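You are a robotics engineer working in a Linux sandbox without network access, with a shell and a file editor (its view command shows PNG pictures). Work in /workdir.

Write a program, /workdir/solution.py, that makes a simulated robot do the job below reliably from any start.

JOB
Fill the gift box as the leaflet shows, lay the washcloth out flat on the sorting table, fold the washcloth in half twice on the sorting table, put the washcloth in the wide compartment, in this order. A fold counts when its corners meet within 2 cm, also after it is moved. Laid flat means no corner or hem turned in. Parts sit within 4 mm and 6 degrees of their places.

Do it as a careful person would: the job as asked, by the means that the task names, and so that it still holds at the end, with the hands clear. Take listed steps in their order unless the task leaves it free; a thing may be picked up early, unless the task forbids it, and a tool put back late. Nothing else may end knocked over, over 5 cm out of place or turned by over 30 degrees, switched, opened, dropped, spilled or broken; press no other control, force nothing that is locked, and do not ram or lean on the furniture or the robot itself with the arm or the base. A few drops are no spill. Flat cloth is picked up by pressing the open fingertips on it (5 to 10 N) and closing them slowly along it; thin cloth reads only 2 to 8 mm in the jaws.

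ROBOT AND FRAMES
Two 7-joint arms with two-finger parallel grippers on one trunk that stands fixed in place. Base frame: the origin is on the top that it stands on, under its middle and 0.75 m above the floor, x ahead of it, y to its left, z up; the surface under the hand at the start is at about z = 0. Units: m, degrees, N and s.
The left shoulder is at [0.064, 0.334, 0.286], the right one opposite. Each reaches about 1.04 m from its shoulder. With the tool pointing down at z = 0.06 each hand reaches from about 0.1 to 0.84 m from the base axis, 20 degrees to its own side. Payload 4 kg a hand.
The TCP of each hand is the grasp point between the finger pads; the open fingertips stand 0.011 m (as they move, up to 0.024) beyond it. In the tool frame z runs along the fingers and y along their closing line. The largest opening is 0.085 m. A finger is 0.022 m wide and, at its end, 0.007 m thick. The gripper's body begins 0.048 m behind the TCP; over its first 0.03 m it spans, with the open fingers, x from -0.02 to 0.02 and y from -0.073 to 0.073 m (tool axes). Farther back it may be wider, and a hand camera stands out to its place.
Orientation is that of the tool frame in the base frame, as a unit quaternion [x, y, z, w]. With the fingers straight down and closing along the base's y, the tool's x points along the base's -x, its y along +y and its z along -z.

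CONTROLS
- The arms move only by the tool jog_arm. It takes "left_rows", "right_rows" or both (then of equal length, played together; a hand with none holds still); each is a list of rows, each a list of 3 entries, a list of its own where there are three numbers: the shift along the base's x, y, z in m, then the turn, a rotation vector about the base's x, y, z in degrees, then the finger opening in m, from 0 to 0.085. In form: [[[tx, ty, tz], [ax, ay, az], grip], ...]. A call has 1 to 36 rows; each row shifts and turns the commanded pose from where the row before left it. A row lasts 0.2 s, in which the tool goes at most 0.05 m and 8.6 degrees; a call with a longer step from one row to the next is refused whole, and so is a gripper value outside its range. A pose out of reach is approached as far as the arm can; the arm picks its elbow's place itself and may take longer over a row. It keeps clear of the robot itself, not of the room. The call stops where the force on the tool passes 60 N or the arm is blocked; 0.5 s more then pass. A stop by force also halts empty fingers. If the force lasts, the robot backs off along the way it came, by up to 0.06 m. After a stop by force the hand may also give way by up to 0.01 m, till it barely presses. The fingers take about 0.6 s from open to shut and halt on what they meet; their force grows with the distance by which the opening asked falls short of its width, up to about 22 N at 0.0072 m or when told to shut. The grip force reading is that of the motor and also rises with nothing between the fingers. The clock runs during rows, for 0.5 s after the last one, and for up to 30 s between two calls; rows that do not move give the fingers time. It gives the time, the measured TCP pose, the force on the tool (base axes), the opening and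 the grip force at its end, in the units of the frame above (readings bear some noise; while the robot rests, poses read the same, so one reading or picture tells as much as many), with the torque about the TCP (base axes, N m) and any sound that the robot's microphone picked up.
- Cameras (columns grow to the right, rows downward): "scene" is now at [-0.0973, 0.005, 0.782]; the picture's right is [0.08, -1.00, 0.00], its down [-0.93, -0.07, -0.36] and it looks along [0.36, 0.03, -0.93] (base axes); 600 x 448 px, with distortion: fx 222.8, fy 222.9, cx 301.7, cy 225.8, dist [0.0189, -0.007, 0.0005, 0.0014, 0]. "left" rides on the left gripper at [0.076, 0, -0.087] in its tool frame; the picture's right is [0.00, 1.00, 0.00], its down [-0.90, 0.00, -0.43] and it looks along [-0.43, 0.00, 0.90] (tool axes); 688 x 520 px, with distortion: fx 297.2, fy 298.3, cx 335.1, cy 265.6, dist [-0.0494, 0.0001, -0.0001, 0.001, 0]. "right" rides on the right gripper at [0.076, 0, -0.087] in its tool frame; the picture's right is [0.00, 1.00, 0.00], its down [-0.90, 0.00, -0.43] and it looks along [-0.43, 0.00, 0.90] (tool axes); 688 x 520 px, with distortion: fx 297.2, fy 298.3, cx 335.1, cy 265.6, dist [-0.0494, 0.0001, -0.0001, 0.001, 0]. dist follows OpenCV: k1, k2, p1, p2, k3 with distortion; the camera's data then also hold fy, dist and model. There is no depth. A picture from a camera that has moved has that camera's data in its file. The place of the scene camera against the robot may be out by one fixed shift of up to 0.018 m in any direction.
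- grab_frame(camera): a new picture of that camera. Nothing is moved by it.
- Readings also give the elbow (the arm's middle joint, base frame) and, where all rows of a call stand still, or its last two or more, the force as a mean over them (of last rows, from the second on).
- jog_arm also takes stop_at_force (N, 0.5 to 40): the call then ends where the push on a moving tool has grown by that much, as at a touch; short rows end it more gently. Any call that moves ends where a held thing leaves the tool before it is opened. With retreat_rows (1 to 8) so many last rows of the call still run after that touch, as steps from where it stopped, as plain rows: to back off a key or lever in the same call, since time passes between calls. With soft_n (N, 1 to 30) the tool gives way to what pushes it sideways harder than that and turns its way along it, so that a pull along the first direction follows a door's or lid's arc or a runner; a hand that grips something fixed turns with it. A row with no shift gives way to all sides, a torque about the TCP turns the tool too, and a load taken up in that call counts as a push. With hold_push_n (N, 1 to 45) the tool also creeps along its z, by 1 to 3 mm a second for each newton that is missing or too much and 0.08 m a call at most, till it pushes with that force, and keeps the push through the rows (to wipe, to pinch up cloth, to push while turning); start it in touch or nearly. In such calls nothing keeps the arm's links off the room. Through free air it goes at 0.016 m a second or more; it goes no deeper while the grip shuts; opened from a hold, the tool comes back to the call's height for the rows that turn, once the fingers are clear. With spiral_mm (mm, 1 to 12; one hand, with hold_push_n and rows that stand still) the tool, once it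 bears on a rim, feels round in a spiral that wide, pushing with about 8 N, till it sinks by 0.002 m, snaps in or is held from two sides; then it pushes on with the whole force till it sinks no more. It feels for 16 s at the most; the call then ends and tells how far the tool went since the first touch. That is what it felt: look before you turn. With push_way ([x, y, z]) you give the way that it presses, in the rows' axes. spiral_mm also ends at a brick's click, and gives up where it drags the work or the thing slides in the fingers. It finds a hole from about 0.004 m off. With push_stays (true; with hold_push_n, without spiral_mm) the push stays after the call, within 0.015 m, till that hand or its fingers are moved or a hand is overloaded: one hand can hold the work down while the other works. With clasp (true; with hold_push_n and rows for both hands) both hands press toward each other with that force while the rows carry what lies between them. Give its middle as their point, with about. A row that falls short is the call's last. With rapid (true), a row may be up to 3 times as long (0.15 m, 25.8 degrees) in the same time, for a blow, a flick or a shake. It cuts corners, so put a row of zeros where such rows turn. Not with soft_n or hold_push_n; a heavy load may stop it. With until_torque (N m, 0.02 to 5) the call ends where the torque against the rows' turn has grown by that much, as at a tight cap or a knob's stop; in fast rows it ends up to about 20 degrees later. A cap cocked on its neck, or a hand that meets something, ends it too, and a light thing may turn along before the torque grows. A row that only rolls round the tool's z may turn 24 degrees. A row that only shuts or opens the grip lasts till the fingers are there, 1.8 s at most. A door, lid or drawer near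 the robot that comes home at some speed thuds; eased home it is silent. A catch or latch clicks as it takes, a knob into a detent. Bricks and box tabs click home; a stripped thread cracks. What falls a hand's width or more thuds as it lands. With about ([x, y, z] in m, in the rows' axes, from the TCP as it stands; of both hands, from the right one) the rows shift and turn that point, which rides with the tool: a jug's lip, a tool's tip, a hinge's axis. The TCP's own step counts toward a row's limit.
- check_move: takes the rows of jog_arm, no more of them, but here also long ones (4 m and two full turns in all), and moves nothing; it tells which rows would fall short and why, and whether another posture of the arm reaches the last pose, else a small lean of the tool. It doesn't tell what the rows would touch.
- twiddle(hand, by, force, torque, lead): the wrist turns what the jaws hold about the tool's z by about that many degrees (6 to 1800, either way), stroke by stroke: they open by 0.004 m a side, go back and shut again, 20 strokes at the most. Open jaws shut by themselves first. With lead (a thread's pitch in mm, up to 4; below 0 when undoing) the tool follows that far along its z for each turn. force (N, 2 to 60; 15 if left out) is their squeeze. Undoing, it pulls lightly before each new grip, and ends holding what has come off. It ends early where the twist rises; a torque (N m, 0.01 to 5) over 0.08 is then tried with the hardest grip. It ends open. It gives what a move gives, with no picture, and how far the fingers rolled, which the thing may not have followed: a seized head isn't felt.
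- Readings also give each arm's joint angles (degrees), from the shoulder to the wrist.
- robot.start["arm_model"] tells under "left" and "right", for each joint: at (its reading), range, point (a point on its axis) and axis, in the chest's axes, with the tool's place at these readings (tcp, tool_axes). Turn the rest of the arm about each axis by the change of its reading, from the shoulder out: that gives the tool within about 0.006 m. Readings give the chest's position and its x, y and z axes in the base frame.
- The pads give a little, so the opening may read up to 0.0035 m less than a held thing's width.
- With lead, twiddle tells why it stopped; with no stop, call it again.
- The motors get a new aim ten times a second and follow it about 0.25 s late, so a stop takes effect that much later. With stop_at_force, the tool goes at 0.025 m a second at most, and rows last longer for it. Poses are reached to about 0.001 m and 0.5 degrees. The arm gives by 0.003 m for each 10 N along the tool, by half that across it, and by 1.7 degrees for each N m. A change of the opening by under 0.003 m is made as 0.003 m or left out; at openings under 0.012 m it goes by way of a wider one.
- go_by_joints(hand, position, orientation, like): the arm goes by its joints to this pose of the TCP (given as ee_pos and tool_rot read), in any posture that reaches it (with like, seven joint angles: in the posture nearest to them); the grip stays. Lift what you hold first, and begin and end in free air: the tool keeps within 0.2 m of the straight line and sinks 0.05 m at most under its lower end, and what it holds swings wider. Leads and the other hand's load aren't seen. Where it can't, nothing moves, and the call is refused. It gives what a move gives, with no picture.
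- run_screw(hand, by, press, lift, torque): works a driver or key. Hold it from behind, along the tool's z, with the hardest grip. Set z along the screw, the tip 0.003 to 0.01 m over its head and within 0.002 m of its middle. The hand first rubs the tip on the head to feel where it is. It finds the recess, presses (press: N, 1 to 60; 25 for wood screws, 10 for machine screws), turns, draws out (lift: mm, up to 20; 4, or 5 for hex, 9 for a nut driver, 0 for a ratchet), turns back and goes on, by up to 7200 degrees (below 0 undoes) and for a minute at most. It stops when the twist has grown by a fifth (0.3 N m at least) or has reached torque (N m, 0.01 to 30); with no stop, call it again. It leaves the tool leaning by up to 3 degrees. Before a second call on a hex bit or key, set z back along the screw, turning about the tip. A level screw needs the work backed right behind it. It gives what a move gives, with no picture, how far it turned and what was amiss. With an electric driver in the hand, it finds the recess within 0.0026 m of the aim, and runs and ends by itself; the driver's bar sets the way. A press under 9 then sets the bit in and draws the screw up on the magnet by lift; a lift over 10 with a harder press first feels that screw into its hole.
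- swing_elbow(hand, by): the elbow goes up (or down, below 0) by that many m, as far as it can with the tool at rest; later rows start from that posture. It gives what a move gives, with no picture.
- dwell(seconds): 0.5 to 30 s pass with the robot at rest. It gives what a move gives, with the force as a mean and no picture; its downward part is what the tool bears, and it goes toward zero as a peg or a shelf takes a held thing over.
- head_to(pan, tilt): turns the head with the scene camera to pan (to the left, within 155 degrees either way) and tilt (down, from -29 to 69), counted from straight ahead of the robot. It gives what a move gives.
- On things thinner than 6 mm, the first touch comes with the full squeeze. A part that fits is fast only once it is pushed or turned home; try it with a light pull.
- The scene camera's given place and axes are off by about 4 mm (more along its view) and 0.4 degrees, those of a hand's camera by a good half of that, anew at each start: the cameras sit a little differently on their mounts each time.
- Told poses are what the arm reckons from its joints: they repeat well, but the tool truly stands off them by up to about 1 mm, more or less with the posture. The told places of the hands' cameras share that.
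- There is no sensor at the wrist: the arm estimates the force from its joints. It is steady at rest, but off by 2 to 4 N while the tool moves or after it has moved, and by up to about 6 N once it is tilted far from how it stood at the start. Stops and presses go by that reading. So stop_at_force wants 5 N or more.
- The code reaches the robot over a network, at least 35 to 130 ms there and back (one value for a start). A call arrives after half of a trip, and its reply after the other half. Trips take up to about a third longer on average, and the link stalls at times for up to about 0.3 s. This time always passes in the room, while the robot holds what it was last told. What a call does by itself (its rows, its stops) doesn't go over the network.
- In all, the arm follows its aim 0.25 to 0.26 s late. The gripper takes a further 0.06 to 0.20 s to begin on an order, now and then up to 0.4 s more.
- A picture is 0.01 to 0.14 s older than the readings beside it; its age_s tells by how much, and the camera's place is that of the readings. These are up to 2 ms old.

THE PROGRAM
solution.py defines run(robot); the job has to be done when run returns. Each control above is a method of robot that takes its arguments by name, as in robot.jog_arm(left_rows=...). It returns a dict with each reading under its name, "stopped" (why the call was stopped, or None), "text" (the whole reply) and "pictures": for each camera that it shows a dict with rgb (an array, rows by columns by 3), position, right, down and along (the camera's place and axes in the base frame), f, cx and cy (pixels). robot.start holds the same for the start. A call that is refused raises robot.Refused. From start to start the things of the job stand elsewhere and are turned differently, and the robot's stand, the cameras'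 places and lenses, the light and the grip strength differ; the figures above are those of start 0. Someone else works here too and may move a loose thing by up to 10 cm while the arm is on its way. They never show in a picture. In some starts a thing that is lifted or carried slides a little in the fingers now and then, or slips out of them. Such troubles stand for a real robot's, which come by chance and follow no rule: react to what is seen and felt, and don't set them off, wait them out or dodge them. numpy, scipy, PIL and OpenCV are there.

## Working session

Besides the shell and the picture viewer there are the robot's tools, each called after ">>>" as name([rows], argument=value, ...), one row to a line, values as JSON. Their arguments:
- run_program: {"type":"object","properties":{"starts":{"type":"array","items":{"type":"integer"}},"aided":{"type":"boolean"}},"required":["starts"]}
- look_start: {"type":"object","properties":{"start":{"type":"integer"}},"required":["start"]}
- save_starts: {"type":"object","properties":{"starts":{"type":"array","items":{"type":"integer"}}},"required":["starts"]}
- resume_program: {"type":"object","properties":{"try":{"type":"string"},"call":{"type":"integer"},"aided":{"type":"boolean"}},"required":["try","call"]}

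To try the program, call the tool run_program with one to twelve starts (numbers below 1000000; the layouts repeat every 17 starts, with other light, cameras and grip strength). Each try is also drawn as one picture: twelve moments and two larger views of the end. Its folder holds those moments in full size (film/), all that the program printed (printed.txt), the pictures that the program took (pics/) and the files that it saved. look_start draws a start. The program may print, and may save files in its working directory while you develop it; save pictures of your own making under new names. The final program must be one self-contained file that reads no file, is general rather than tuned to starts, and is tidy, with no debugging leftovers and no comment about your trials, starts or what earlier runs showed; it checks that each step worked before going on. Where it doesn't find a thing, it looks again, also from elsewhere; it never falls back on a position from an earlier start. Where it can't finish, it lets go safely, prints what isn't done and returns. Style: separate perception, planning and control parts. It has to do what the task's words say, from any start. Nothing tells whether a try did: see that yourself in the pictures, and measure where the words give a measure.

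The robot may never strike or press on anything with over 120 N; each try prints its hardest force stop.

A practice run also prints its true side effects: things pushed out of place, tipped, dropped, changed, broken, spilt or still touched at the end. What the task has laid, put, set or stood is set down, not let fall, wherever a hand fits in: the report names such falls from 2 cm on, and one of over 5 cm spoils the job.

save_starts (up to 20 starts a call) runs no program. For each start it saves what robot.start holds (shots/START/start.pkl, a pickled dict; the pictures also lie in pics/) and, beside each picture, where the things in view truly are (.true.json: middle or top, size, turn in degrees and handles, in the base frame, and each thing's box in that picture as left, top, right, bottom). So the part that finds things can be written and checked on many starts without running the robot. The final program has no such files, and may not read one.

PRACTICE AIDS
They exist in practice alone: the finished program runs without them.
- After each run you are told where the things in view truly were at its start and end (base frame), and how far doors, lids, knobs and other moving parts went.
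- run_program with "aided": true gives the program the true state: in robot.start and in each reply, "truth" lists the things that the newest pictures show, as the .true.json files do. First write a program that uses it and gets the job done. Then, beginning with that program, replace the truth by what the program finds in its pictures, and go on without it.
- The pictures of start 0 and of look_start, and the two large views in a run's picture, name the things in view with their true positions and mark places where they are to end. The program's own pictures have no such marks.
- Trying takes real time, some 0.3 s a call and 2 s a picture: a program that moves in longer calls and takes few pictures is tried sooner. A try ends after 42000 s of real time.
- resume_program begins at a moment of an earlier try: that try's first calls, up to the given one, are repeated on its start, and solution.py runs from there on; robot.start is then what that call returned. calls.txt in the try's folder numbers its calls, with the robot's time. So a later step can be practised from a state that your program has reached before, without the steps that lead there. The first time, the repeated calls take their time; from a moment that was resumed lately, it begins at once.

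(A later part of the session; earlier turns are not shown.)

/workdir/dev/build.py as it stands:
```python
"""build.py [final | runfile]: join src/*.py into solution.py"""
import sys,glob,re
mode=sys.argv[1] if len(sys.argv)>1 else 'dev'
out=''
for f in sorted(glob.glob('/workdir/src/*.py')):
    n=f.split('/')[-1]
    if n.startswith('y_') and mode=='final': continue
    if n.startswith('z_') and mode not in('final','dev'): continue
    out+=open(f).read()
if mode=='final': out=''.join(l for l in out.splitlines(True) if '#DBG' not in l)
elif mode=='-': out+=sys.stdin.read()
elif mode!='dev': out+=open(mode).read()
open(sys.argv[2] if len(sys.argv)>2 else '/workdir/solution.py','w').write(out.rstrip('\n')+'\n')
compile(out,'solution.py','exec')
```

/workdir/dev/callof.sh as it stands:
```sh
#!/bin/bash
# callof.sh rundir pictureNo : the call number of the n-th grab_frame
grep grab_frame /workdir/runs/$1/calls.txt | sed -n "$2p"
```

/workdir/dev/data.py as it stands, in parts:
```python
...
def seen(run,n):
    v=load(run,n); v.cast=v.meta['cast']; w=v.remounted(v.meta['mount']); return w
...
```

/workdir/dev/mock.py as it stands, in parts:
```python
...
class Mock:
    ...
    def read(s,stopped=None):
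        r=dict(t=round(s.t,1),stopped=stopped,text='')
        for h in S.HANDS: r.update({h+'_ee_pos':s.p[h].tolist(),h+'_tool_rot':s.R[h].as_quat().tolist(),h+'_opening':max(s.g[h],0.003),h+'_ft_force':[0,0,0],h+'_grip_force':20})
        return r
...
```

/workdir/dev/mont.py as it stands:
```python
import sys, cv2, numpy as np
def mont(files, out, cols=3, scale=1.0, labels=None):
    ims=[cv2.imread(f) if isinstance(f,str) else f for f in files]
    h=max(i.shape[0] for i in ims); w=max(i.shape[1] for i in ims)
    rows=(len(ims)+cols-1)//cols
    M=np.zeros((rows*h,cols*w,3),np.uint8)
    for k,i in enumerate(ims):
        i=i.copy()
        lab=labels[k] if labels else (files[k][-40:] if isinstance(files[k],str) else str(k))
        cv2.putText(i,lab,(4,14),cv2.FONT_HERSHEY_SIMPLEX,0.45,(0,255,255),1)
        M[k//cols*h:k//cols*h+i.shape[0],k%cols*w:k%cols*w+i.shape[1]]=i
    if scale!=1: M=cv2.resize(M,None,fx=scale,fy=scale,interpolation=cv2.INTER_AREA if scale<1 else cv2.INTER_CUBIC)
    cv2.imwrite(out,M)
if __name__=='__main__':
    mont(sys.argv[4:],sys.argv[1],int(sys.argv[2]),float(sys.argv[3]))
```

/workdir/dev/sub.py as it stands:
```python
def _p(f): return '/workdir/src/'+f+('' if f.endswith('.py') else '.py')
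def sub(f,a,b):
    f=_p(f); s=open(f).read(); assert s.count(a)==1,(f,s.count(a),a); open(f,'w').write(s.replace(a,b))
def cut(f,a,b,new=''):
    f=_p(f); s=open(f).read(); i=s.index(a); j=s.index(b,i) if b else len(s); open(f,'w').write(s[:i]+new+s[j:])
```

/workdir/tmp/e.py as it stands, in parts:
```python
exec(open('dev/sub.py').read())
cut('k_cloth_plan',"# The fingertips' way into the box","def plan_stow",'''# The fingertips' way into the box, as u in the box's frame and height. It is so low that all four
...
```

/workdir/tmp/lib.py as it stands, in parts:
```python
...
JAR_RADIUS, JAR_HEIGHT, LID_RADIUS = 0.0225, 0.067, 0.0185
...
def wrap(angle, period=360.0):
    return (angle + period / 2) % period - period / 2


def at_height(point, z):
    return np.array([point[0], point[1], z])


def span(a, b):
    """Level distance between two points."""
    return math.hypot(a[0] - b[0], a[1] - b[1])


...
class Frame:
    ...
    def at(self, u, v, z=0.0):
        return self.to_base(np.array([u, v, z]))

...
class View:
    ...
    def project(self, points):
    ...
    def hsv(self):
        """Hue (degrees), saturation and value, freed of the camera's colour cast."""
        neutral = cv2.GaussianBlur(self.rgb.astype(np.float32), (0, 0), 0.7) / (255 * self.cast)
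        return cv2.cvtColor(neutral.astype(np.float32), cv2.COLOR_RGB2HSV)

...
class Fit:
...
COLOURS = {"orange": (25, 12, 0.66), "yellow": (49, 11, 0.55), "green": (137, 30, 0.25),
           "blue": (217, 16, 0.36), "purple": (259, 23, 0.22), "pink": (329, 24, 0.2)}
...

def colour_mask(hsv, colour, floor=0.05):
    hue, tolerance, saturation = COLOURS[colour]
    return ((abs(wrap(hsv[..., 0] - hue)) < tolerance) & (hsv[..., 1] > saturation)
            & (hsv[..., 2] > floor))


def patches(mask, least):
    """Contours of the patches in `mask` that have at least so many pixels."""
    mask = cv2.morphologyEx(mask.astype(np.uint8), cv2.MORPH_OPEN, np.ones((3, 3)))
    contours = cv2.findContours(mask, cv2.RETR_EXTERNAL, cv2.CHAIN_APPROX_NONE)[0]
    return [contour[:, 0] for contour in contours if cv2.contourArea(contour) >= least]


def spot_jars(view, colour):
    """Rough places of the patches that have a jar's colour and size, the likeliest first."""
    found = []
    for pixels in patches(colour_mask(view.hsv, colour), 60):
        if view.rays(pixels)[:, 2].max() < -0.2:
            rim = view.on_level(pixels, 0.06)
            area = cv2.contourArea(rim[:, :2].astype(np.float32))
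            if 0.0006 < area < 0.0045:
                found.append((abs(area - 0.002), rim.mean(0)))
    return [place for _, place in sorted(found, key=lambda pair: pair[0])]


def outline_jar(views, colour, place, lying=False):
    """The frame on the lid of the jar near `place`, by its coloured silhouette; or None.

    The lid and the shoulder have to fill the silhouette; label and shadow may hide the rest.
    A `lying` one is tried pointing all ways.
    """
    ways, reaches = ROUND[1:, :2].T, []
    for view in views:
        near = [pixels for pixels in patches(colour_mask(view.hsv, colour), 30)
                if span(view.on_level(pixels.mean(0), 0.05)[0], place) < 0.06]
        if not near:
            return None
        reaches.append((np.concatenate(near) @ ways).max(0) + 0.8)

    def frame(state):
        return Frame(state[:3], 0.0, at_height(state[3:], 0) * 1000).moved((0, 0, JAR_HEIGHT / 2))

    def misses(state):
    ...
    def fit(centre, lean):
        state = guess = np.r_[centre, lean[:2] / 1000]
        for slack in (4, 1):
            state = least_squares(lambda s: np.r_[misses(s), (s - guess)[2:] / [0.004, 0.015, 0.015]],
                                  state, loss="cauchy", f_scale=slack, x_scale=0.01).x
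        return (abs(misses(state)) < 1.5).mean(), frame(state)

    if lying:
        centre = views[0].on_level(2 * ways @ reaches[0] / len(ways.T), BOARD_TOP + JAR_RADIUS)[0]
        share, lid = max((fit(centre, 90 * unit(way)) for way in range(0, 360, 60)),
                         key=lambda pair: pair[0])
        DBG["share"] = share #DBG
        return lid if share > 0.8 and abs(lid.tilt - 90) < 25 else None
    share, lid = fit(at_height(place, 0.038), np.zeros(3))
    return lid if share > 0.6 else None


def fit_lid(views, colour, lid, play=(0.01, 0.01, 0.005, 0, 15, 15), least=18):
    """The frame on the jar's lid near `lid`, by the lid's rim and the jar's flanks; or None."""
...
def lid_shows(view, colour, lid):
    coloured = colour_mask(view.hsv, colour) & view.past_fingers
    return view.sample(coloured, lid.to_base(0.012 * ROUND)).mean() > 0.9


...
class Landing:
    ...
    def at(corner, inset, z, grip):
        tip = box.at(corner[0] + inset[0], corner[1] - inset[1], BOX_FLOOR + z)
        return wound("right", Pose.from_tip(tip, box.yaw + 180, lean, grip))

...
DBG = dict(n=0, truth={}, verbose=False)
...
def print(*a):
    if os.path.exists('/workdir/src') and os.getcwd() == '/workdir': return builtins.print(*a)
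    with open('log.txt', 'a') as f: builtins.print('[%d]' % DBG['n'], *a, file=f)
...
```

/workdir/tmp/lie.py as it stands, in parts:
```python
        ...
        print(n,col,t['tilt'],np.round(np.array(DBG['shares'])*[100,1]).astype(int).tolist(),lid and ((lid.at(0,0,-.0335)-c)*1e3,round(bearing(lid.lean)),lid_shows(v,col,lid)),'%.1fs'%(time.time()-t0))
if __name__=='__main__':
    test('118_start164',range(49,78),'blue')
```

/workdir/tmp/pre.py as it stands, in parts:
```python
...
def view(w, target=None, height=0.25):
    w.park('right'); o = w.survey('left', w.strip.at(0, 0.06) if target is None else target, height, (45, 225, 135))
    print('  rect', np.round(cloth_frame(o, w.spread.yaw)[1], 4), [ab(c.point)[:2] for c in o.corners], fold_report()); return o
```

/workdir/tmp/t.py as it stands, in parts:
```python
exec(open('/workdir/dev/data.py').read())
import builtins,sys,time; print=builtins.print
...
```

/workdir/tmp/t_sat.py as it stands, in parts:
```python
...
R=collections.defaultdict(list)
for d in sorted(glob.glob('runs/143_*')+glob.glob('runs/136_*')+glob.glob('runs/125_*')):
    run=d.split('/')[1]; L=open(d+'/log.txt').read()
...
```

```bash
cd /workdir && sed -n 196,222p runs/143_start207/log.txt | cut -c1-260; dev/callof.sh 143_start207 107; dev/callof.sh 143_start207 106; tail -5 runs/143_start207/calls.txt
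```

```text
[100]   pinched left z 0.0091 op 0.0035 gf 31.0 lean [0. 0. 0.] c2:27mm
[101]  trail length 0.328 held c2:4mm end c0:1mm flaw 0.3
[102]   pinched left z 0.0057 op 0.0024 gf 30.9 lean [ 0. -0.  0.] c0:27mm
[103]  trail length 0.366 held c0:3mm end c2:4mm flaw 0.4
[104]   pinched right z 0.0045 op 0.0046 gf 31.1 lean [-0.  0.  0.] c2:78mm
[105]    apex [0.187, 0.054, 0.004] len 0.164 ang 127 flaw 1.9 c1:76mm
[105]    apex [0.163, -0.12, 0.004] len 0.058 ang 132 flaw 2.2 c0:57mm
[105] Flattening starts over: no side corner landed in the open
[106] survey t 963.6 area 0.57 flat False ('open 0.55 top 0.040', [[0.091, -0.093, 0.023], [0.245, 0.004, 0.003], [0.327, 0.041, 0.03], [0.281, -0.025, 0.005]])
[107]    jog left t 970.5 [0.344, -0.099, 0.043] goal [0.345, -0.099, 0.015] yaw 158/158 F [-1.2 -0.7  0.5] op 0.0381 the left arm fell short
[107]      ['left hand out of reach, approached as far as the arm can: row 1 (row 1: the arm would meet the other arm; short by 0.014 m and 0.0 degrees)']
[107] Flattening starts over: the left arm fell short
[107]    jog left t 974.6 [0.344, -0.099, 0.128] goal [0.227, 0.03, 0.293] yaw 158/45 F [-1.8 -0.8  0.7] op 0.0252 the left arm fell short
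[107]      ['left hand out of reach, approached as far as the arm can: row 1 (row 1: the arm would meet the other arm; short by 0.01 m and 0.0 degrees)']
[107]    jog left t 975.9 [0.344, -0.099, 0.129] goal [0.227, 0.03, 0.293] yaw 158/45 F [-1.2 -0.5  0.7] op 0.0851 the left arm fell short
[107]      ['left hand out of reach, approached as far as the arm can: row 1 (row 1: the arm would meet the other arm; short by 0.04 m and 0.0 degrees)']
[107] Flattening starts over: the left arm fell short
[107]    jog left t 979.7 [0.344, -0.099, 0.129] goal [0.227, 0.03, 0.293] yaw 158/45 F [-1.1 -0.4  0.8] op 0.0248 the left arm fell short
[107]      ['left hand out of reach, approached as far as the arm can: row 1 (row 1: the arm would meet the other arm; short by 0.04 m and 0.0 degrees)']
[107]    jog left t 981.0 [0.344, -0.099, 0.129] goal [0.227, 0.03, 0.293] yaw 158/45 F [-1.3 -0.3  0.9] op 0.0851 the left arm fell short
[107]      ['left hand out of reach, approached as far as the arm can: row 1 (row 1: the arm would meet the other arm; short by 0.04 m and 0.0 degrees)']
[107] Flattening starts over: the left arm fell short
[107]    jog left t 984.9 [0.344, -0.099, 0.129] goal [0.227, 0.03, 0.293] yaw 158/45 F [-1.2 -0.4  0.7] op 0.0248 the left arm fell short
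[107]      ['left hand out of reach, approached as far as the arm can: row 1 (row 1: the arm would meet the other arm; short by 0.04 m and 0.0 degrees)']
[107]    jog left t 986.2 [0.344, -0.099, 0.129] goal [0.227, 0.03, 0.293] yaw 158/45 F [-1.3 -0.4  0.7] op 0.0847 the left arm fell short
[107]      ['left hand out of reach, approached as far as the arm can: row 1 (row 1: the arm would meet the other arm; short by 0.04 m and 0.0 degrees)']
[107] Flattening starts over: the left arm fell short
508 968.6 s grab_frame
505 963.6 s grab_frame
598 1083.5 s jog_arm
599 1085.3 s jog_arm
600 1086.5 s jog_arm
601 1087.3 s jog_arm
602 1088.1 s jog_arm
```

```bash
cd /workdir && grep -H -B2 -A3 "lying?" runs/14[0-3]_*/log.txt | cut -c1-200 | head -80; cat dev/data.py; cat src/y_debug.py
```

```text
runs/143_start190/log.txt-[26]   lid ('[2.7, 0.3, -6.1] y0.0 t16/21.6@-85', 22)
runs/143_start190/log.txt-[27]   lid ('[0.3, -0.1, -0.6] y0.0 t16/17.0@-94', 49)
runs/143_start190/log.txt:[27]   lying? [0.3, -0.1, -0.6] y0.0 t16/17.0@-94 0.7708333333333334
runs/143_start190/log.txt-[27]   grasp yellow jar Grasp(along=0.0, depth=0.016, lean=0, width=0.037, wide=0.0544) yaws 269 329 room 0.0120 0.0517
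runs/143_start190/log.txt-[28]   gripped 0.0381 [ 2.4 -1.6  0.5]
runs/143_start190/log.txt-[29]   handed back 0.0009071531134022259 [0.1, 0.2, -0.4] y0.0 t2/0.1@94 op 0.0375
--
runs/143_start190/log.txt-[57]   lid None
runs/143_start190/log.txt-[58]   lid None
runs/143_start190/log.txt:[58]   lying? None 0.7708333333333334
runs/143_start190/log.txt-[60]   lid ('[6.9, 5.6, -3.7] y0.0 t0/26.1@44', 21)
runs/143_start190/log.txt-[61]   lid ('[3.0, 0.4, -1.9] y0.0 t0/4.8@23', 46)
runs/143_start190/log.txt-[61]   grasp orange jar Grasp(along=0.0, depth=0.01446909588943928, lean=8, width=0.037, wide=0.0544) yaws 89 89 room 0.0064 0.0057
--
runs/143_start190/log.txt-[67]   lid None
runs/143_start190/log.txt-[68]   lid None
runs/143_start190/log.txt:[68]   lying? [5.1, -14.5, -17.8] y0.0 t0/75.5@-78 0.8125
runs/143_start190/log.txt-[68] The orange jar needs another try: it has fallen over where the hand does not get at it
runs/143_start190/log.txt-[69]    truth [([0.477, -0.228, 0.043], 63.0, 0)]
runs/143_start190/log.txt-[71]   lid ('[0.8, 0.7, 6.1] y0.0 t0/14.9@81', 23)
--
runs/143_start201/log.txt-[26]   lid ('[-0.1, 2.1, 0.1] y0.0 t14/15.2@11', 26)
runs/143_start201/log.txt-[27]   lid ('[-0.0, 2.8, -0.5] y0.0 t14/15.4@13', 53)
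runs/143_start201/log.txt:[27]   lying? [-0.0, 2.8, -0.5] y0.0 t14/15.4@13 0.7916666666666666
runs/143_start201/log.txt-[27]   grasp yellow jar Grasp(along=0.0, depth=0.016, lean=0, width=0.037, wide=0.0544) yaws 300 315 room 0.0120 0.0472
runs/143_start201/log.txt-[28]   gripped 0.0381 [ 1.2 -4.2  2.9]
runs/143_start201/log.txt-[29]   handed back 0.00032148278532011243 [-0.5, 0.9, 0.2] y0.0 t2/0.1@-79 op 0.0381
--
runs/143_start204/log.txt-[26]   lid ('[1.3, -4.8, -0.2] y0.0 t12/18.8@-87', 23)
runs/143_start204/log.txt-[27]   lid ('[0.0, -1.2, -0.8] y0.0 t12/13.9@-92', 44)
runs/143_start204/log.txt:[27]   lying? [0.0, -1.2, -0.8] y0.0 t12/13.9@-92 0.7916666666666666
runs/143_start204/log.txt-[27]   grasp yellow jar Grasp(along=0.0, depth=0.016, lean=0, width=0.037, wide=0.0544) yaws 15 15 room 0.0120 0.0517
runs/143_start204/log.txt-[28]   gripped 0.0372 [-1.6 -0.3  1.3]
runs/143_start204/log.txt-[29]   handed back 0.0011235580277698803 [-0.8, -1.5, -0.6] y0.0 t2/0.2@79 op 0.0372
--
runs/143_start204/log.txt-[45]   lid ('[0.6, 0.6, 0.9] y0.0 t14/15.9@11', 25)
runs/143_start204/log.txt-[46]   lid ('[0.9, 2.5, -1.6] y0.0 t14/16.7@16', 50)
runs/143_start204/log.txt:[46]   lying? [0.9, 2.5, -1.6] y0.0 t14/16.7@16 0.7708333333333334
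runs/143_start204/log.txt-[46]   grasp orange jar Grasp(along=0.0, depth=0.016, lean=0, width=0.037, wide=0.0544) yaws 300 315 room 0.0120 0.0406
runs/143_start204/log.txt-[47]   gripped 0.0387 [-0.4  0.3  1.8]
runs/143_start204/log.txt-[48]   handed back 0.0022882655319663575 [0.6, 1.1, -0.8] y0.0 t4/0.2@140 op 0.0387
--
runs/143_start204/log.txt-[57]   lid None
runs/143_start204/log.txt-[58]   lid None
runs/143_start204/log.txt:[58]   lying? None 0.7708333333333334
runs/143_start204/log.txt-[60]   lid None
runs/143_start204/log.txt-[61]   lid None
runs/143_start204/log.txt:[61]   lying? None 0.8541666666666666
runs/143_start204/log.txt-[63]   lid None
runs/143_start204/log.txt-[64]   lid ('[2.7, 1.1, -2.7] y0.0 t0/5.5@26', 49)
runs/143_start204/log.txt-[64]   grasp orange jar Grasp(along=0.0, depth=0.016, lean=0, width=0.037, wide=0.0544) yaws -15 45 room 0.0047 0.0066
--
runs/143_start207/log.txt-[26]   lid ('[2.4, -0.2, -7.2] y0.0 t16/23.0@-87', 23)
runs/143_start207/log.txt-[27]   lid ('[0.6, -0.7, -0.4] y0.0 t16/18.1@-94', 50)
runs/143_start207/log.txt:[27]   lying? [11.1, 7.0, 2.4] y0.0 t16/112.3@47 0.8125
runs/143_start207/log.txt-[27] The yellow jar needs another try: it has fallen over where the hand does not get at it
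runs/143_start207/log.txt-[28]    truth [([0.795, -0.276, 0.038], -15.0, 16)]
runs/143_start207/log.txt-[31]   lid ('[-0.3, -4.0, 1.9] y0.0 t16/21.9@-96', 24)
runs/143_start207/log.txt-[32]   lid ('[0.6, -0.6, -0.3] y0.0 t16/18.0@-94', 52)
runs/143_start207/log.txt:[32]   lying? [0.6, -0.6, -0.3] y0.0 t16/18.0@-94 0.7916666666666666
runs/143_start207/log.txt-[32]   grasp yellow jar Grasp(along=0.0, depth=0.016, lean=0, width=0.037, wide=0.0544) yaws 255 330 room 0.0120 0.0517
runs/143_start207/log.txt-[33]   gripped 0.0381 [-1.6 -1.   0.8]
runs/143_start207/log.txt-[34]   handed back 0.000786128186358398 [1.6, -0.0, -0.3] y0.0 t1/0.2@90 op 0.0381
import sys,subprocess,pickle,glob,os
sys.path.insert(0,'/workdir/dev'); os.chdir('/workdir')
subprocess.run('echo "" | python3 dev/build.py - tmp/lib.py',shell=True)
exec(open('/workdir/tmp/lib.py').read())
def load(run,n):
    p=pickle.load(open(f'/workdir/runs/{run}/v{n:03d}.pkl','rb')); p['rgb']=cv2.imread(f'/workdir/runs/{run}/v{n:03d}.png')[:,:,::-1].copy()
    v=View(p); T={}
    for t in p['truth'] or []: T.setdefault(t['name'],[]).append(t)
    v.T=T; v.meta=p; return v
RUNS=['039_start%d'%s for s in (0,3,27,48,67,77)]
def show(v,pts=(),gain=1.6,col=(0,255,0)):
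    im=cv2.convertScaleAbs(v.rgb[:,:,::-1].copy(),alpha=gain)
    for q in v.project(np.reshape(pts,(-1,3))): cv2.circle(im,tuple((q*16).astype(int).tolist()),12,col,-1,cv2.LINE_AA,4)
    return im
from mont import mont
def calibrated(r):
    V={n:load(r,n) for n in range(1,12)}
    g=fit_box([V[n] for n in (1,2,3,4)],spot_box(V[1],(0.38,-0.5)).frame,mount_free=True)
    l=fit_box([V[11]],g.frame,NO_PLAY,True)
    V={n:load(r,n) for n in range(1,12)}
    V={n:v.remounted(g.mount if n<9 else l.mount) for n,v in V.items()}
    cr,cl=white_of(V[2],g.frame),white_of(V[11],g.frame)
    for n,v in V.items(): v.cast=cr if n<9 else cl
    return V,g.frame
np.set_printoptions(precision=1,suppress=True,linewidth=200)
def seen(run,n):
    v=load(run,n); v.cast=v.meta['cast']; w=v.remounted(v.meta['mount']); return w
def gray(a,lo,hi): return cv2.cvtColor((np.clip((a-lo)/(hi-lo),0,1)*255).astype(np.uint8),cv2.COLOR_GRAY2BGR)
import pickle, os
DBG = dict(n=0, truth={}, verbose=False)
S2 = math.sqrt(.5)
import builtins
def print(*a):
    if os.path.exists('/workdir/src') and os.getcwd() == '/workdir': return builtins.print(*a)
    with open('log.txt', 'a') as f: builtins.print('[%d]' % DBG['n'], *a, file=f)
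def ab(p): return np.round([S2 * (p[0] - p[1]), S2 * (p[0] + p[1]), p[2]], 3).tolist()
def P(a, b, z=0.0): return np.array([S2 * (a + b), S2 * (b - a), z])
def note_truth(reading):
    seen = {}
    for t in reading.get('truth') or []: seen.setdefault(t['name'], []).append(t)
    DBG['truth'].update(seen)
def log_picture(arms, camera, reply):
    DBG['n'] += 1; note_truth(reply); DBG['pic'] = reply['pictures'][camera]
    p = dict(reply['pictures'][camera]); rgb = p.pop('rgb')
    cv2.imwrite('v%03d.png' % DBG['n'], rgb[:, :, ::-1])
    pickle.dump(dict(p, truth=reply.get('truth'), camera=camera, mount=arms.mount[camera], cast=arms.cast[camera], t=arms.reading['t']), open('v%03d.pkl' % DBG['n'], 'wb'))
def log_jog(arms, steps, trouble):
    if DBG['verbose'] or (trouble and 'force on' not in trouble and 'grown' not in trouble):
        for h in steps:
            q = arms.pose(h)
            print('   jog', h, 't', arms.reading['t'], ab(q.p), 'goal', ab(steps[h][-1].p), 'yaw %.0f/%.0f' % (q.yaw, steps[h][-1].yaw), 'F', arms.force(h), 'op', arms.opening(h), (trouble or '')[:110])
        if trouble and 'short' in trouble: print('    ', [l[:250] for l in arms.reading['text'].split('\n') if 'reach' in l])
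def true_corners():
    t = DBG['truth'].get('washcloth')
    return np.array(t[0]['own_corners']) if t else None
def true_gap(p):
    C = true_corners()
    if C is None: return ''
    d = np.linalg.norm((C - p)[:, :2], axis=1); return 'c%d:%.0fmm' % (d.argmin(), d.min() * 1000)
def true_cloth():
    t = DBG['truth'].get('washcloth')
    return ('open %.2f top %.3f' % (t[0]['lies_open'], t[0]['top_z']), [ab(c) for c in t[0]['own_corners']]) if t else ''
def fold_report():
    t = DBG['truth']['washcloth'][0]; C = np.array([ab(c) for c in t['own_corners']])
    D = np.linalg.norm(C[:, None] - C[None], axis=2); H = np.linalg.norm((C[:, None] - C[None])[..., :2], axis=2); near = D < 0.1
    return 'gap3d %.3f xy %.3f top %.3f' % (D[near].max(), H[near].max(), t['top_z']), C.tolist()
def gaps():
    r, C = fold_report(); C = np.array(C); C = C[np.argsort(C[:, 2])]
    if np.ptp(C[:, 0]) > 0.15 and (C[:, 0] < C[:, 0].mean()).sum() == 2:
        W, E = C[C[:, 0] < C[:, 0].mean()], C[C[:, 0] > C[:, 0].mean()]
        return r + ' W %s E %s' % tuple((np.r_[X[1, :2] - X[0, :2], X[1, 2]] * 1000).round().astype(int).tolist() for X in (W, E))
    C = np.array(fold_report()[1]); k = DBG.get('order') or [0, 1, 2, 3]
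    return r + ' ' + str(((C[k] - [*C[k[0], :2], 0]) * 1000).round().astype(int).tolist())
def note_order(cloth):
    L = cloth.to_local(true_corners()); DBG['order'] = [int(np.argmax(L[:, :2] @ d)) for d in ((-1, -1), (-1, 1), (1, 1), (1, -1))]
def log_outline(arms, hand, outline):
    v = View(DBG['pic']); im = cv2.convertScaleAbs(v.rgb[:, :, ::-1].copy(), alpha=1.3)
    if outline is not None:
        for c in outline.corners:
            q = tuple(v.project(c.point).astype(int).tolist()); cv2.circle(im, q, 6, (0, 255, 255), 1); cv2.putText(im, '%.0f' % c.angle, (q[0] + 6, q[1]), 0, 0.45, (0, 255, 255), 1)
    if true_corners() is not None:
        for c in true_corners(): cv2.circle(im, tuple(v.project(c).astype(int).tolist()), 2, (0, 255, 0), -1)
    cv2.imwrite('o%03d.jpg' % DBG['n'], im)
def true_leaflet(room):
    L = DBG['truth']['gift leaflet'][0]; room.leaflet = Frame(at_height(L['centre'], 0) - unit(L['yaw'] + 90) * 0.0965, L['yaw'])
def true_room(robot):
    room = Room(); note_truth(robot.start); T = DBG['truth']
    if 'gift box' not in T: T['gift box'] = [dict(centre=[0.327, -0.419, 0], yaw=-45)]
    L = T['gift leaflet'][0]; room.leaflet = Frame(at_height(L['centre'], 0) - unit(L['yaw'] + 90) * 0.0965, L['yaw'])
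    B = T['gift box'][0]; room.box = Frame(at_height(B['centre'], 0), B['yaw'])
    return room


def true_part(part, frame):
    ts = DBG['truth'].get(part.name)
    if not ts: return ''
    c = frame.at(0, 0, -part.height / 2); t = min(ts, key=lambda t: math.dist(t['centre'], c)); d = (np.array(t['centre']) - c) * 1e3
    return '%s y%.1f t%s/%.1f@%.0f' % (np.round([S2 * (d[0] - d[1]), S2 * (d[0] + d[1]), d[2]], 1).tolist(), 0 if part.colour else wrap(t['yaw'] - frame.yaw, 180), t.get('tilt'), frame.tilt, bearing(frame.lean) + 45)
def true_in_hand(part, grasp, frame, arms):
    now = arms.pose('right'); nom = grasp.pose(frame); R = now.rot @ nom.rot.T
    up = R @ frame.axes[2]
    f = Frame(now.p + R @ (frame.origin - nom.p), bearing(R @ frame.axes[0]), unit(bearing(up)) * math.degrees(math.acos(min(1, up[2]))))
    pickle.dump((part.name, part.length, part.colour, f.origin, f.yaw, f.lean, grasp.along), open('h%03d.pkl' % DBG['n'], 'wb'))
    return true_part(part, f) + ' op %.4f' % arms.opening('right')
```

```bash
cd /workdir && grep -H "lid None" runs/1[2-4][0-9]_*/log.txt | cut -c1-100 | awk -F'[/:\\[\\] ]+' '{print $2,$4}' | tr '\n' ';'; echo; cat > tmp/v1.py <<'E'
exec(open('/workdir/dev/data.py').read())
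ims=[]
for run,n in (('143_start190',57),('143_start190',58),('143_start190',67),('143_start204',57),('143_start204',58),('143_start204',60)):
    v=seen(run,n); t=v.T['orange jar'][0]; c=v.project(np.array(t['centre'])+[0,0,0.033]).astype(int)
    im=cv2.convertScaleAbs(v.rgb[:,:,::-1].copy(),alpha=1.3)
    m=colour_mask(v.hsv,'orange')
    for px in patches(m,30): im[px[:,1],px[:,0]]=(0,255,0)
    x0,y0=np.clip(c[0]-150,0,388),np.clip(c[1]-130,0,260)
    ims.append(cv2.resize(im[y0:y0+260,x0:x0+300],None,fx=1.5,fy=1.5))
    builtins.print(run,n,t['centre'],t['tilt'])
cv2.imwrite('tmp/a.png',np.vstack([np.hstack(ims[:3]),np.hstack(ims[3:])]))
E
python3 tmp/v1.py
```

```text
124_start164 3;124_start164 10;124_start164 15;124_start164 18;124_start164 19;124_start164 24;124_start164 32;124_start164 44;124_start164 46;125_start183 46;125_start185 43;129_start170 24;129_start170 25;136_start191 41;136_start192 36;143_start190 57;143_start190 58;143_start190 67;143_start190 68;143_start204 57;143_start204 58;143_start204 60;143_start204 61;143_start204 63;
143_start190 57 [0.176, -0.501, 0.043] 0
143_start190 58 [0.176, -0.501, 0.043] 0
143_start190 67 [0.176, -0.499, 0.043] 0
143_start204 57 [0.24, -0.494, 0.043] 0
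143_start204 58 [0.24, -0.494, 0.043] 0
143_start204 60 [0.24, -0.494, 0.043] 0
```

View /workdir/tmp/a.png

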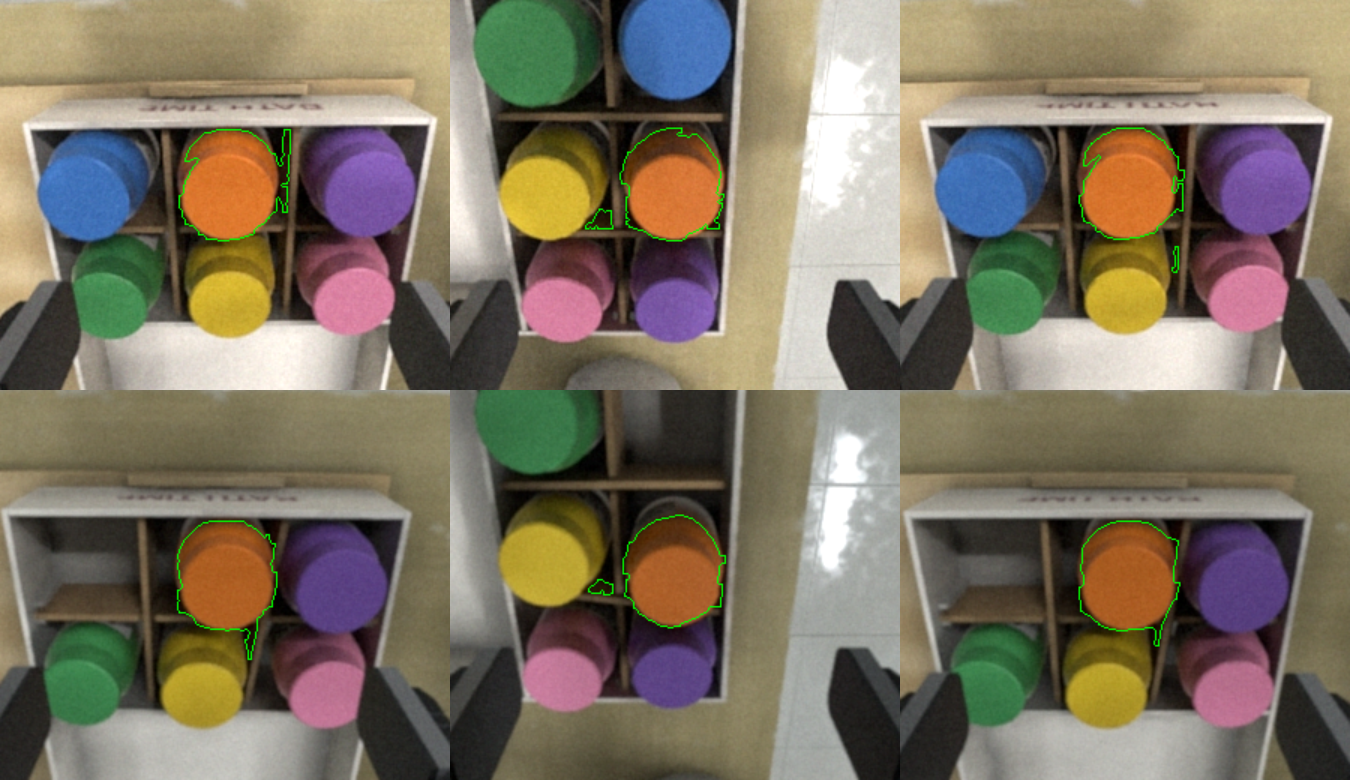

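```bash
cd /workdir && sed -n '/^\[5[0-9]\]/p' runs/143_start204/log.txt | cut -c1-170 | head -24; echo; sed -n '/^\[\(5[3-9]\|6[2-9]\)\]/p' runs/143_start190/log.txt | cut -c1-170 | head -40
```

```text
[50]   lid ('[-1.2, -1.9, 1.3] y0.0 t0/4.1@-123', 46)
[50]   grasp orange jar Grasp(along=0.0, depth=0.016, lean=0, width=0.037, wide=0.0544) yaws 225 225 room 0.0120 0.0066
[51]   gripped 0.0381 [-1.1 -1.1  0.3]
[52]   box (array([-1.2, -0.5,  0. ]), '0.16', 74)
[52]   above [-1.0, -0.8, 1.4] y0.0 t4/0.1@-22 op 0.0381
[52]    trim [ 0.5  0.5 -0.3] 0.35 -> [-0.5 -0.4 -0.8] -0.16
[52]   seat 0.0004 0 [-0.7 -2.4  0. ] False
[52]   pressed 0.0003 [-2.3 -2.   6.2]
[52]    end off [-0.   0.4  0.3] 0.16
[53]   box (array([0.3, 0.1, 0. ]), '0.01', 77)
[53]   placed [-8.6, -0.7, -0.5] y0.0 t0/0.0@45 False None
[54]   box (array([ 0.3, -0.5,  0. ]), '-0.08', 76)
[54]   placed [-9.0, -0.7, -0.5] y0.0 t0/0.0@45 False None
[55]   box (array([-0. ,  0.2,  0. ]), '0.05', 75)
[55]   placed [-8.9, -0.8, -0.5] y0.0 t0/0.0@45 False None
[55] The orange jar needs another try: it does not stand in its place
[56]    truth [([0.519, -0.18, 0.043], 160.0, 0)]
[57]   lid None
[58]   lid None
[58]   lying? None 0.7708333333333334

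[53]   box (array([0.3, 0.4, 0. ]), '-0.08', 52)
[53]   above [0.1, 0.6, 0.3] y0.0 t0/0.2@180 op 0.0375
[53]    trim [-0.  -0.2 -1.1] -0.11 -> [-0.2 -0.2 -0.5] 0.46
[53]   seat 0.0004 0 [ 0.  -0.3  0. ] False
[53]   pressed -0.0002 [0.5 0.  6.2]
[53]    end off [ 0.3 -0.4 -0.2] -0.46
[54]   box (array([0.3, 0.2, 0. ]), '0.02', 66)
[54]   placed [3.6, -1.3, -0.5] y0.0 t0/0.0@45 True [ 2.8 -0.2  0. ]
[56]   box (array([-0.3, -0.5,  0. ]), '-0.02', 156)
[56]   check blue jar [ 2.3 -0.6  0. ] [3.5, -0.7, -0.5] y0.0 t0/0.0@45
[56]   check orange jar None [1.6, -1.3, -0.5] y0.0 t0/0.0@45
[56] orange jar t 375.3
[57]   lid None
[58]   lid None
[58]   lying? None 0.7708333333333334
[62]   gripped 0.0381 [-0.2 -1.2  1.6]
[63]   box (array([0.1, 0.3, 0. ]), '-0.04', 54)
[63]   above [1.0, -0.3, -0.5] y0.0 t0/0.2@45 op 0.0381
[63]    trim [-0.2 -0.5  0.2] -0.28 -> [ 0.1 -0.6  0.5] 0.20
[63]   seat 0.0011 0 [ 0.3 -1.   1.6] True
[63]   pressed 0.0010 [-0.7  0.8  7.9]
[63]    end off [-0.3 -0.   1. ] 0.04
[64]   box (array([ 0.1, -0.3,  0. ]), '-0.01', 68)
[64]   placed [0.2, -0.1, -0.5] y0.0 t0/0.0@45 True [-0.8  0.7  0. ]
[66]   box (array([-0.3, -0.1,  0. ]), '0.06', 158)
[66]   check blue jar [ 2.3 -1.   0. ] [3.5, -0.6, -0.5] y0.0 t0/0.0@45
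[66]   check orange jar None [0.2, 0.2, -0.5] y0.0 t0/0.0@45
[66] orange jar t 420.6
[67]   lid None
[68]   lid None
[68]   lying? [5.1, -14.5, -17.8] y0.0 t0/75.5@-78 0.8125
[68] The orange jar needs another try: it has fallen over where the hand does not get at it
[69]    truth [([0.477, -0.228, 0.043], 63.0, 0)]
```

```bash
cd /workdir && cp -r src tmp/src_ctx18 && grep -n "colour_mask\|patches(" src/*.py && python3 - <<'E'
exec(open('dev/sub.py').read())
cut('f_parts','def colour_mask(','def spot_jars','''def colour_mask(hsv, colour, pale=1.0):
    """`pale` scales the least saturation."""
    hue, tolerance, saturation = COLOURS[colour]
    return ((abs(wrap(hsv[..., 0] - hue)) < tolerance) & (hsv[..., 1] > pale * saturation)
            & (hsv[..., 2] > 0.05))


def patches(mask, least, thinnest=3):
    """Contours of the patches in `mask` that have at least so many pixels, without thin spurs."""
    disc = np.hypot(*np.indices((thinnest, thinnest)) - thinnest // 2) < thinnest / 2
    mask = cv2.morphologyEx(mask.astype(np.uint8), cv2.MORPH_OPEN, disc.astype(np.uint8))
    contours = cv2.findContours(mask, cv2.RETR_EXTERNAL, cv2.CHAIN_APPROX_NONE)[0]
    return [contour[:, 0] for contour in contours if cv2.contourArea(contour) >= least]


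''')
sub('f_parts','''        near = [pixels for pixels in patches(colour_mask(view.hsv, colour), 30)
''','''        thinnest = 3 if lying else 1 + 2 * round(THIN / math.dist(view.position, place))
        near = [pixels for pixels in patches(colour_mask(view.hsv, colour), 30, thinnest)
''')
sub('f_parts','''    coloured = colour_mask(view.hsv, colour) & view.past_fingers''','''    """Whether the colour, paled by glare or not, fills the middle of `lid`."""
    coloured = colour_mask(view.hsv, colour, pale=0.85) & view.past_fingers''')
E
cat > tmp/jfit.py <<'E'
exec(open('/workdir/dev/data.py').read())
import re
from multiprocessing import Pool
cases=[]
for d in sorted(glob.glob('runs/143_*')+glob.glob('runs/136_*')+glob.glob('runs/125_*')):
    L=open(d+'/log.txt').read().split('\n'); col=None; prev=None
    for l in L:
        m=re.match(r'\[(\d+)\] (\w+) jar t ',l)
        if m: col=m[2]
        m=re.match(r'\[(\d+)\]   lid ',l)
        if m:
            n=int(m[1])
            if prev==n-1: cases.append((d[5:],col,n-1)); prev=None
            else: prev=n
def one(c):
    global THIN
    run,col,n=c; V=[seen(run,n),seen(run,n+1)]; t=V[1].T.get(col+' jar')
    if not t: return None
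    t=t[0]; out=[]
    for THIN in (0.15,1.2):
        place=np.array(t['centre'])+[0.002,-0.002,0.02]; views=[]
        for v in V:
            views.append(v); lid=fit_lid(views,col,outline_jar(views,col,place)); place=lid.origin if lid else place
        out.append(None if lid is None else (round(1e3*span(lid.at(0,0,-JAR_HEIGHT/2),t['centre']),1),round(lid.tilt,1)))
    return c,t['tilt'],out
if __name__=='__main__':
    with Pool(2) as p: R=[r for r in p.map(one,cases) if r]
    for k in (0,1):
        ok=[(r[2][k][0],abs(r[2][k][1]-r[1])) for r in R if r[2][k] and r[1]<40]
        builtins.print(k,len(R),len(ok),np.percentile(ok,[50,90,99,100],axis=0).T)
    for r in R:
        if any(o is None or o[0]>2.5 or abs(o[1]-r[1])>4.5 for o in r[2]): builtins.print(r)
E
time python3 tmp/jfit.py
```

```text
src/f_parts.py:22:def colour_mask(hsv, colour, floor=0.05):
src/f_parts.py:28:def patches(mask, least):
src/f_parts.py:38:    for pixels in patches(colour_mask(view.hsv, colour), 60):
src/f_parts.py:55:        near = [pixels for pixels in patches(colour_mask(view.hsv, colour), 30)
src/f_parts.py:104:    coloured = colour_mask(view.hsv, colour) & view.past_fingers
src/f_parts.py:192:                   for pixels in patches(colour_mask(hsv, colour), 60)]
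0 220 215 [[1.1 2.3 3.1 3.3]
 [1.9 3.  4.6 5.5]]
1 220 219 [[1.1 2.3 3.3 6. ]
 [1.9 3.3 4.8 9.4]]
(('125_start182', 'yellow', 31), 0, [(2.7, 3.4), (2.7, 3.4)])
(('125_start182', 'blue', 59), 0, [(1.5, 4.6), (1.5, 4.6)])
(('125_start186', 'orange', 41), 0, [(2.6, 2.6), (2.6, 2.6)])
(('125_start187', 'yellow', 34), 0, [(3.3, 1.9), (3.5, 2.3)])
(('125_start187', 'yellow', 39), 0, [(3.2, 1.8), None])
(('125_start187', 'orange', 59), 14, [(2.3, 12.8), (2.9, 16.7)])
(('136_start194', 'yellow', 26), 0, [(2.6, 3.8), (2.6, 3.8)])
(('136_start194', 'orange', 41), 0, [(2.6, 3.0), (2.6, 3.0)])
(('143_start190', 'orange', 57), 0, [None, (1.9, 3.5)])
(('143_start190', 'orange', 60), 0, [None, (3.4, 4.6)])
(('143_start190', 'orange', 67), 0, [None, (6.0, 9.4)])
(('143_start190', 'orange', 71), 0, [(2.8, 4.6), (3.0, 4.9)])
(('143_start201', 'yellow', 26), 14, [(2.8, 15.4), (2.8, 15.4)])
(('143_start204', 'orange', 45), 14, [(2.7, 16.7), (2.6, 16.8)])
(('143_start204', 'orange', 57), 0, [None, (2.3, 4.6)])
(('143_start204', 'orange', 60), 0, [None, (1.9, 4.1)])
(('143_start204', 'orange', 63), 0, [(2.9, 5.5), (2.8, 5.3)])
(('143_start205', 'yellow', 26), 0, [(3.1, 2.5), (3.0, 2.4)])
(('143_start210', 'pink', 21), 0, [(2.6, 1.6), (2.5, 1.6)])
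(('143_start210', 'yellow', 26), 0, [(2.8, 2.7), (2.9, 2.6)])
real	1m17.470s
user	2m25.145s
sys	0m2.639s
```

```bash
cd /workdir && sed -i 's/for THIN in (0.15,1.2)/for THIN in (0.6,0.9)/' tmp/jfit.py && python3 tmp/jfit.py; cat > tmp/v1.py <<'E'
exec(open('/workdir/dev/data.py').read())
ims=[]
for run,n,col in (('125_start187',39,'yellow'),('125_start187',40,'yellow'),('143_start190',67,'orange'),('143_start190',68,'orange')):
    v=seen(run,n); t=v.T[col+' jar'][0]; c=v.project(np.array(t['centre'])+[0,0,0.033]).astype(int)
    im=cv2.convertScaleAbs(v.rgb[:,:,::-1].copy(),alpha=1.3)
    m=colour_mask(v.hsv,col)
    for px in patches(m,30,3): im[px[:,1],px[:,0]]=(0,255,0)
    for px in patches(m,30,15): im[px[:,1],px[:,0]]=(255,0,0)
    x0,y0=np.clip(c[0]-110,0,388),np.clip(c[1]-110,0,260)
    ims.append(cv2.resize(im[y0:y0+220,x0:x0+220],None,fx=1.5,fy=1.5))
cv2.imwrite('tmp/a.png',np.hstack(ims))
E
python3 tmp/v1.py
```

```text
0 220 217 [[1.1 2.3 3.2 3.7]
 [1.9 3.2 4.7 4.9]]
1 220 220 [[1.1 2.3 3.4 4. ]
 [1.9 3.2 4.8 5.4]]
(('125_start182', 'yellow', 31), 0, [(2.7, 3.4), (2.7, 3.4)])
(('125_start182', 'blue', 59), 0, [(1.5, 4.6), (1.5, 4.6)])
(('125_start184', 'pink', 21), 0, [None, (0.8, 1.1)])
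(('125_start186', 'orange', 41), 0, [(2.6, 2.6), (2.6, 2.6)])
(('125_start187', 'yellow', 34), 0, [(3.2, 2.2), (3.5, 2.3)])
(('125_start187', 'yellow', 39), 0, [(3.1, 1.6), (3.0, 1.6)])
(('125_start187', 'orange', 59), 14, [(3.7, 17.6), (3.7, 17.7)])
(('136_start194', 'orange', 41), 0, [(2.6, 3.0), (2.6, 3.0)])
(('143_start190', 'orange', 60), 0, [(3.6, 4.7), (4.0, 5.3)])
(('143_start190', 'orange', 67), 0, [None, (2.1, 3.2)])
(('143_start190', 'orange', 71), 0, [(3.0, 4.9), (3.0, 4.9)])
(('143_start201', 'yellow', 26), 14, [(2.7, 15.3), (2.7, 15.3)])
(('143_start204', 'orange', 45), 14, [(2.6, 16.8), (2.6, 16.8)])
(('143_start204', 'orange', 57), 0, [(2.3, 4.7), (2.1, 4.3)])
(('143_start204', 'orange', 60), 0, [(2.4, 4.8), (1.9, 4.0)])
(('143_start204', 'orange', 63), 0, [None, (2.9, 5.4)])
(('143_start205', 'yellow', 26), 0, [(3.1, 2.5), (3.1, 2.5)])
(('143_start210', 'pink', 21), 0, [(2.6, 1.6), (2.5, 1.6)])
(('143_start210', 'yellow', 26), 0, [(2.9, 2.7), (2.8, 2.5)])
```

View /workdir/tmp/a.png

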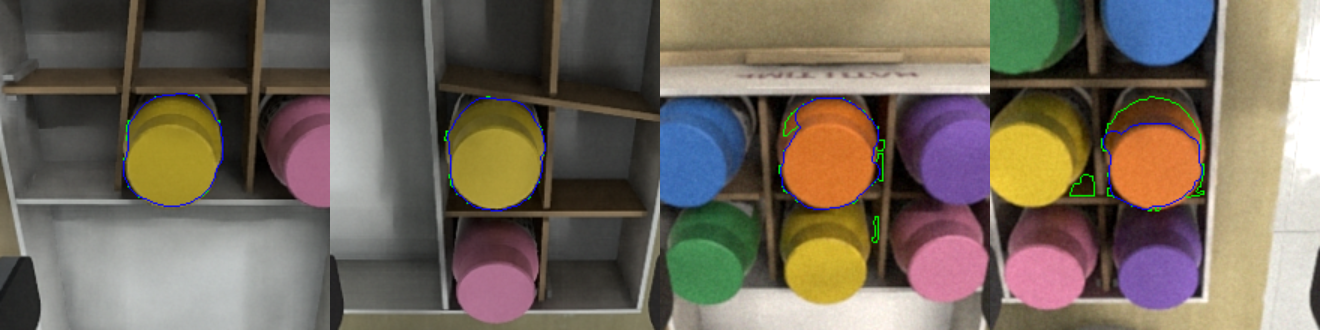

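```bash
cd /workdir && python3 - <<'E'
exec(open('dev/sub.py').read())
sub('f_parts','''    share, lid = fit(at_height(place, 0.038), np.zeros(3))
''','''    share, lid = fit(at_height(place, 0.038), np.zeros(3))
    DBG["share"] = share #DBG
''')
s=open('tmp/jfit.py').read()
s=s.replace("out.append(None if lid is None else (round(1e3*span(lid.at(0,0,-JAR_HEIGHT/2),t['centre']),1),round(lid.tilt,1)))","out.append((9,0,round(float(DBG['share']),2),DBG['lid_fit'].pieces) if lid is None else (round(1e3*span(lid.at(0,0,-JAR_HEIGHT/2),t['centre']),1),round(lid.tilt,1),round(float(DBG['share']),2),DBG['lid_fit'].pieces))")
s=s.replace("ok=[(r[2][k][0],abs(r[2][k][1]-r[1]))","ok=[(r[2][k][0],abs(r[2][k][1]-r[1]),100*r[2][k][2],r[2][k][3])").replace("[50,90,99,100]","[0,1,5,50,90,99,100]").replace("o[0]>2.5 or abs(o[1]-r[1])>4.5","o[0]>3.5 or o[2]<0.68").replace("(0.6,0.9)","(0.15,0.6,0.9)").replace("for k in (0,1)","for k in (0,1,2)")
open('tmp/jfit.py','w').write(s)
E
python3 tmp/jfit.py
```

```text
0 220 220 [[  0.1   0.1   0.3   1.1   2.4   9.    9. ]
 [  0.    0.    0.7   1.9   3.    4.6   5.5]
 [ 48.   58.8  85.  100.  100.  100.  100. ]
 [ 23.   42.4  47.   55.   61.   63.   64. ]]
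1 220 220 [[  0.1   0.1   0.3   1.1   2.4   8.    9. ]
 [  0.    0.1   0.8   1.9   3.2   4.7   4.9]
 [ 58.   65.8  90.  100.  100.  100.  100. ]
 [ 19.   35.1  47.   55.   61.   63.   64. ]]
2 220 220 [[  0.1   0.1   0.3   1.1   2.3   3.4   4. ]
 [  0.3   0.4   0.9   1.9   3.2   4.8   5.4]
 [ 60.   77.   90.   98.  100.  100.  100. ]
 [ 44.   44.2  47.   55.   61.   63.   64. ]]
(('125_start184', 'pink', 21), 0, [(0.8, 1.1, 1.0, 60), (9, 0, 0.73, 33), (0.8, 1.1, 1.0, 59)])
(('125_start187', 'orange', 59), 14, [(2.3, 12.8, 1.0, 49), (3.7, 17.6, 0.96, 53), (3.7, 17.7, 0.96, 53)])
(('143_start190', 'orange', 57), 0, [(9, 0, 0.48, 26), (1.8, 3.3, 0.75, 47), (1.9, 3.4, 0.81, 45)])
(('143_start190', 'orange', 60), 0, [(9, 0, 0.56, 23), (3.6, 4.7, 0.83, 49), (4.0, 5.3, 0.77, 50)])
(('143_start190', 'orange', 67), 0, [(9, 0, 0.58, 50), (9, 0, 0.69, 19), (2.1, 3.2, 0.77, 48)])
(('143_start204', 'orange', 57), 0, [(9, 0, 0.62, 47), (2.3, 4.7, 0.6, 50), (2.1, 4.3, 0.6, 47)])
(('143_start204', 'orange', 60), 0, [(9, 0, 0.65, 47), (2.4, 4.8, 0.65, 48), (1.9, 4.0, 0.71, 45)])
(('143_start204', 'orange', 63), 0, [(2.9, 5.5, 0.62, 49), (9, 0, 0.58, 23), (2.9, 5.4, 0.79, 49)])
```

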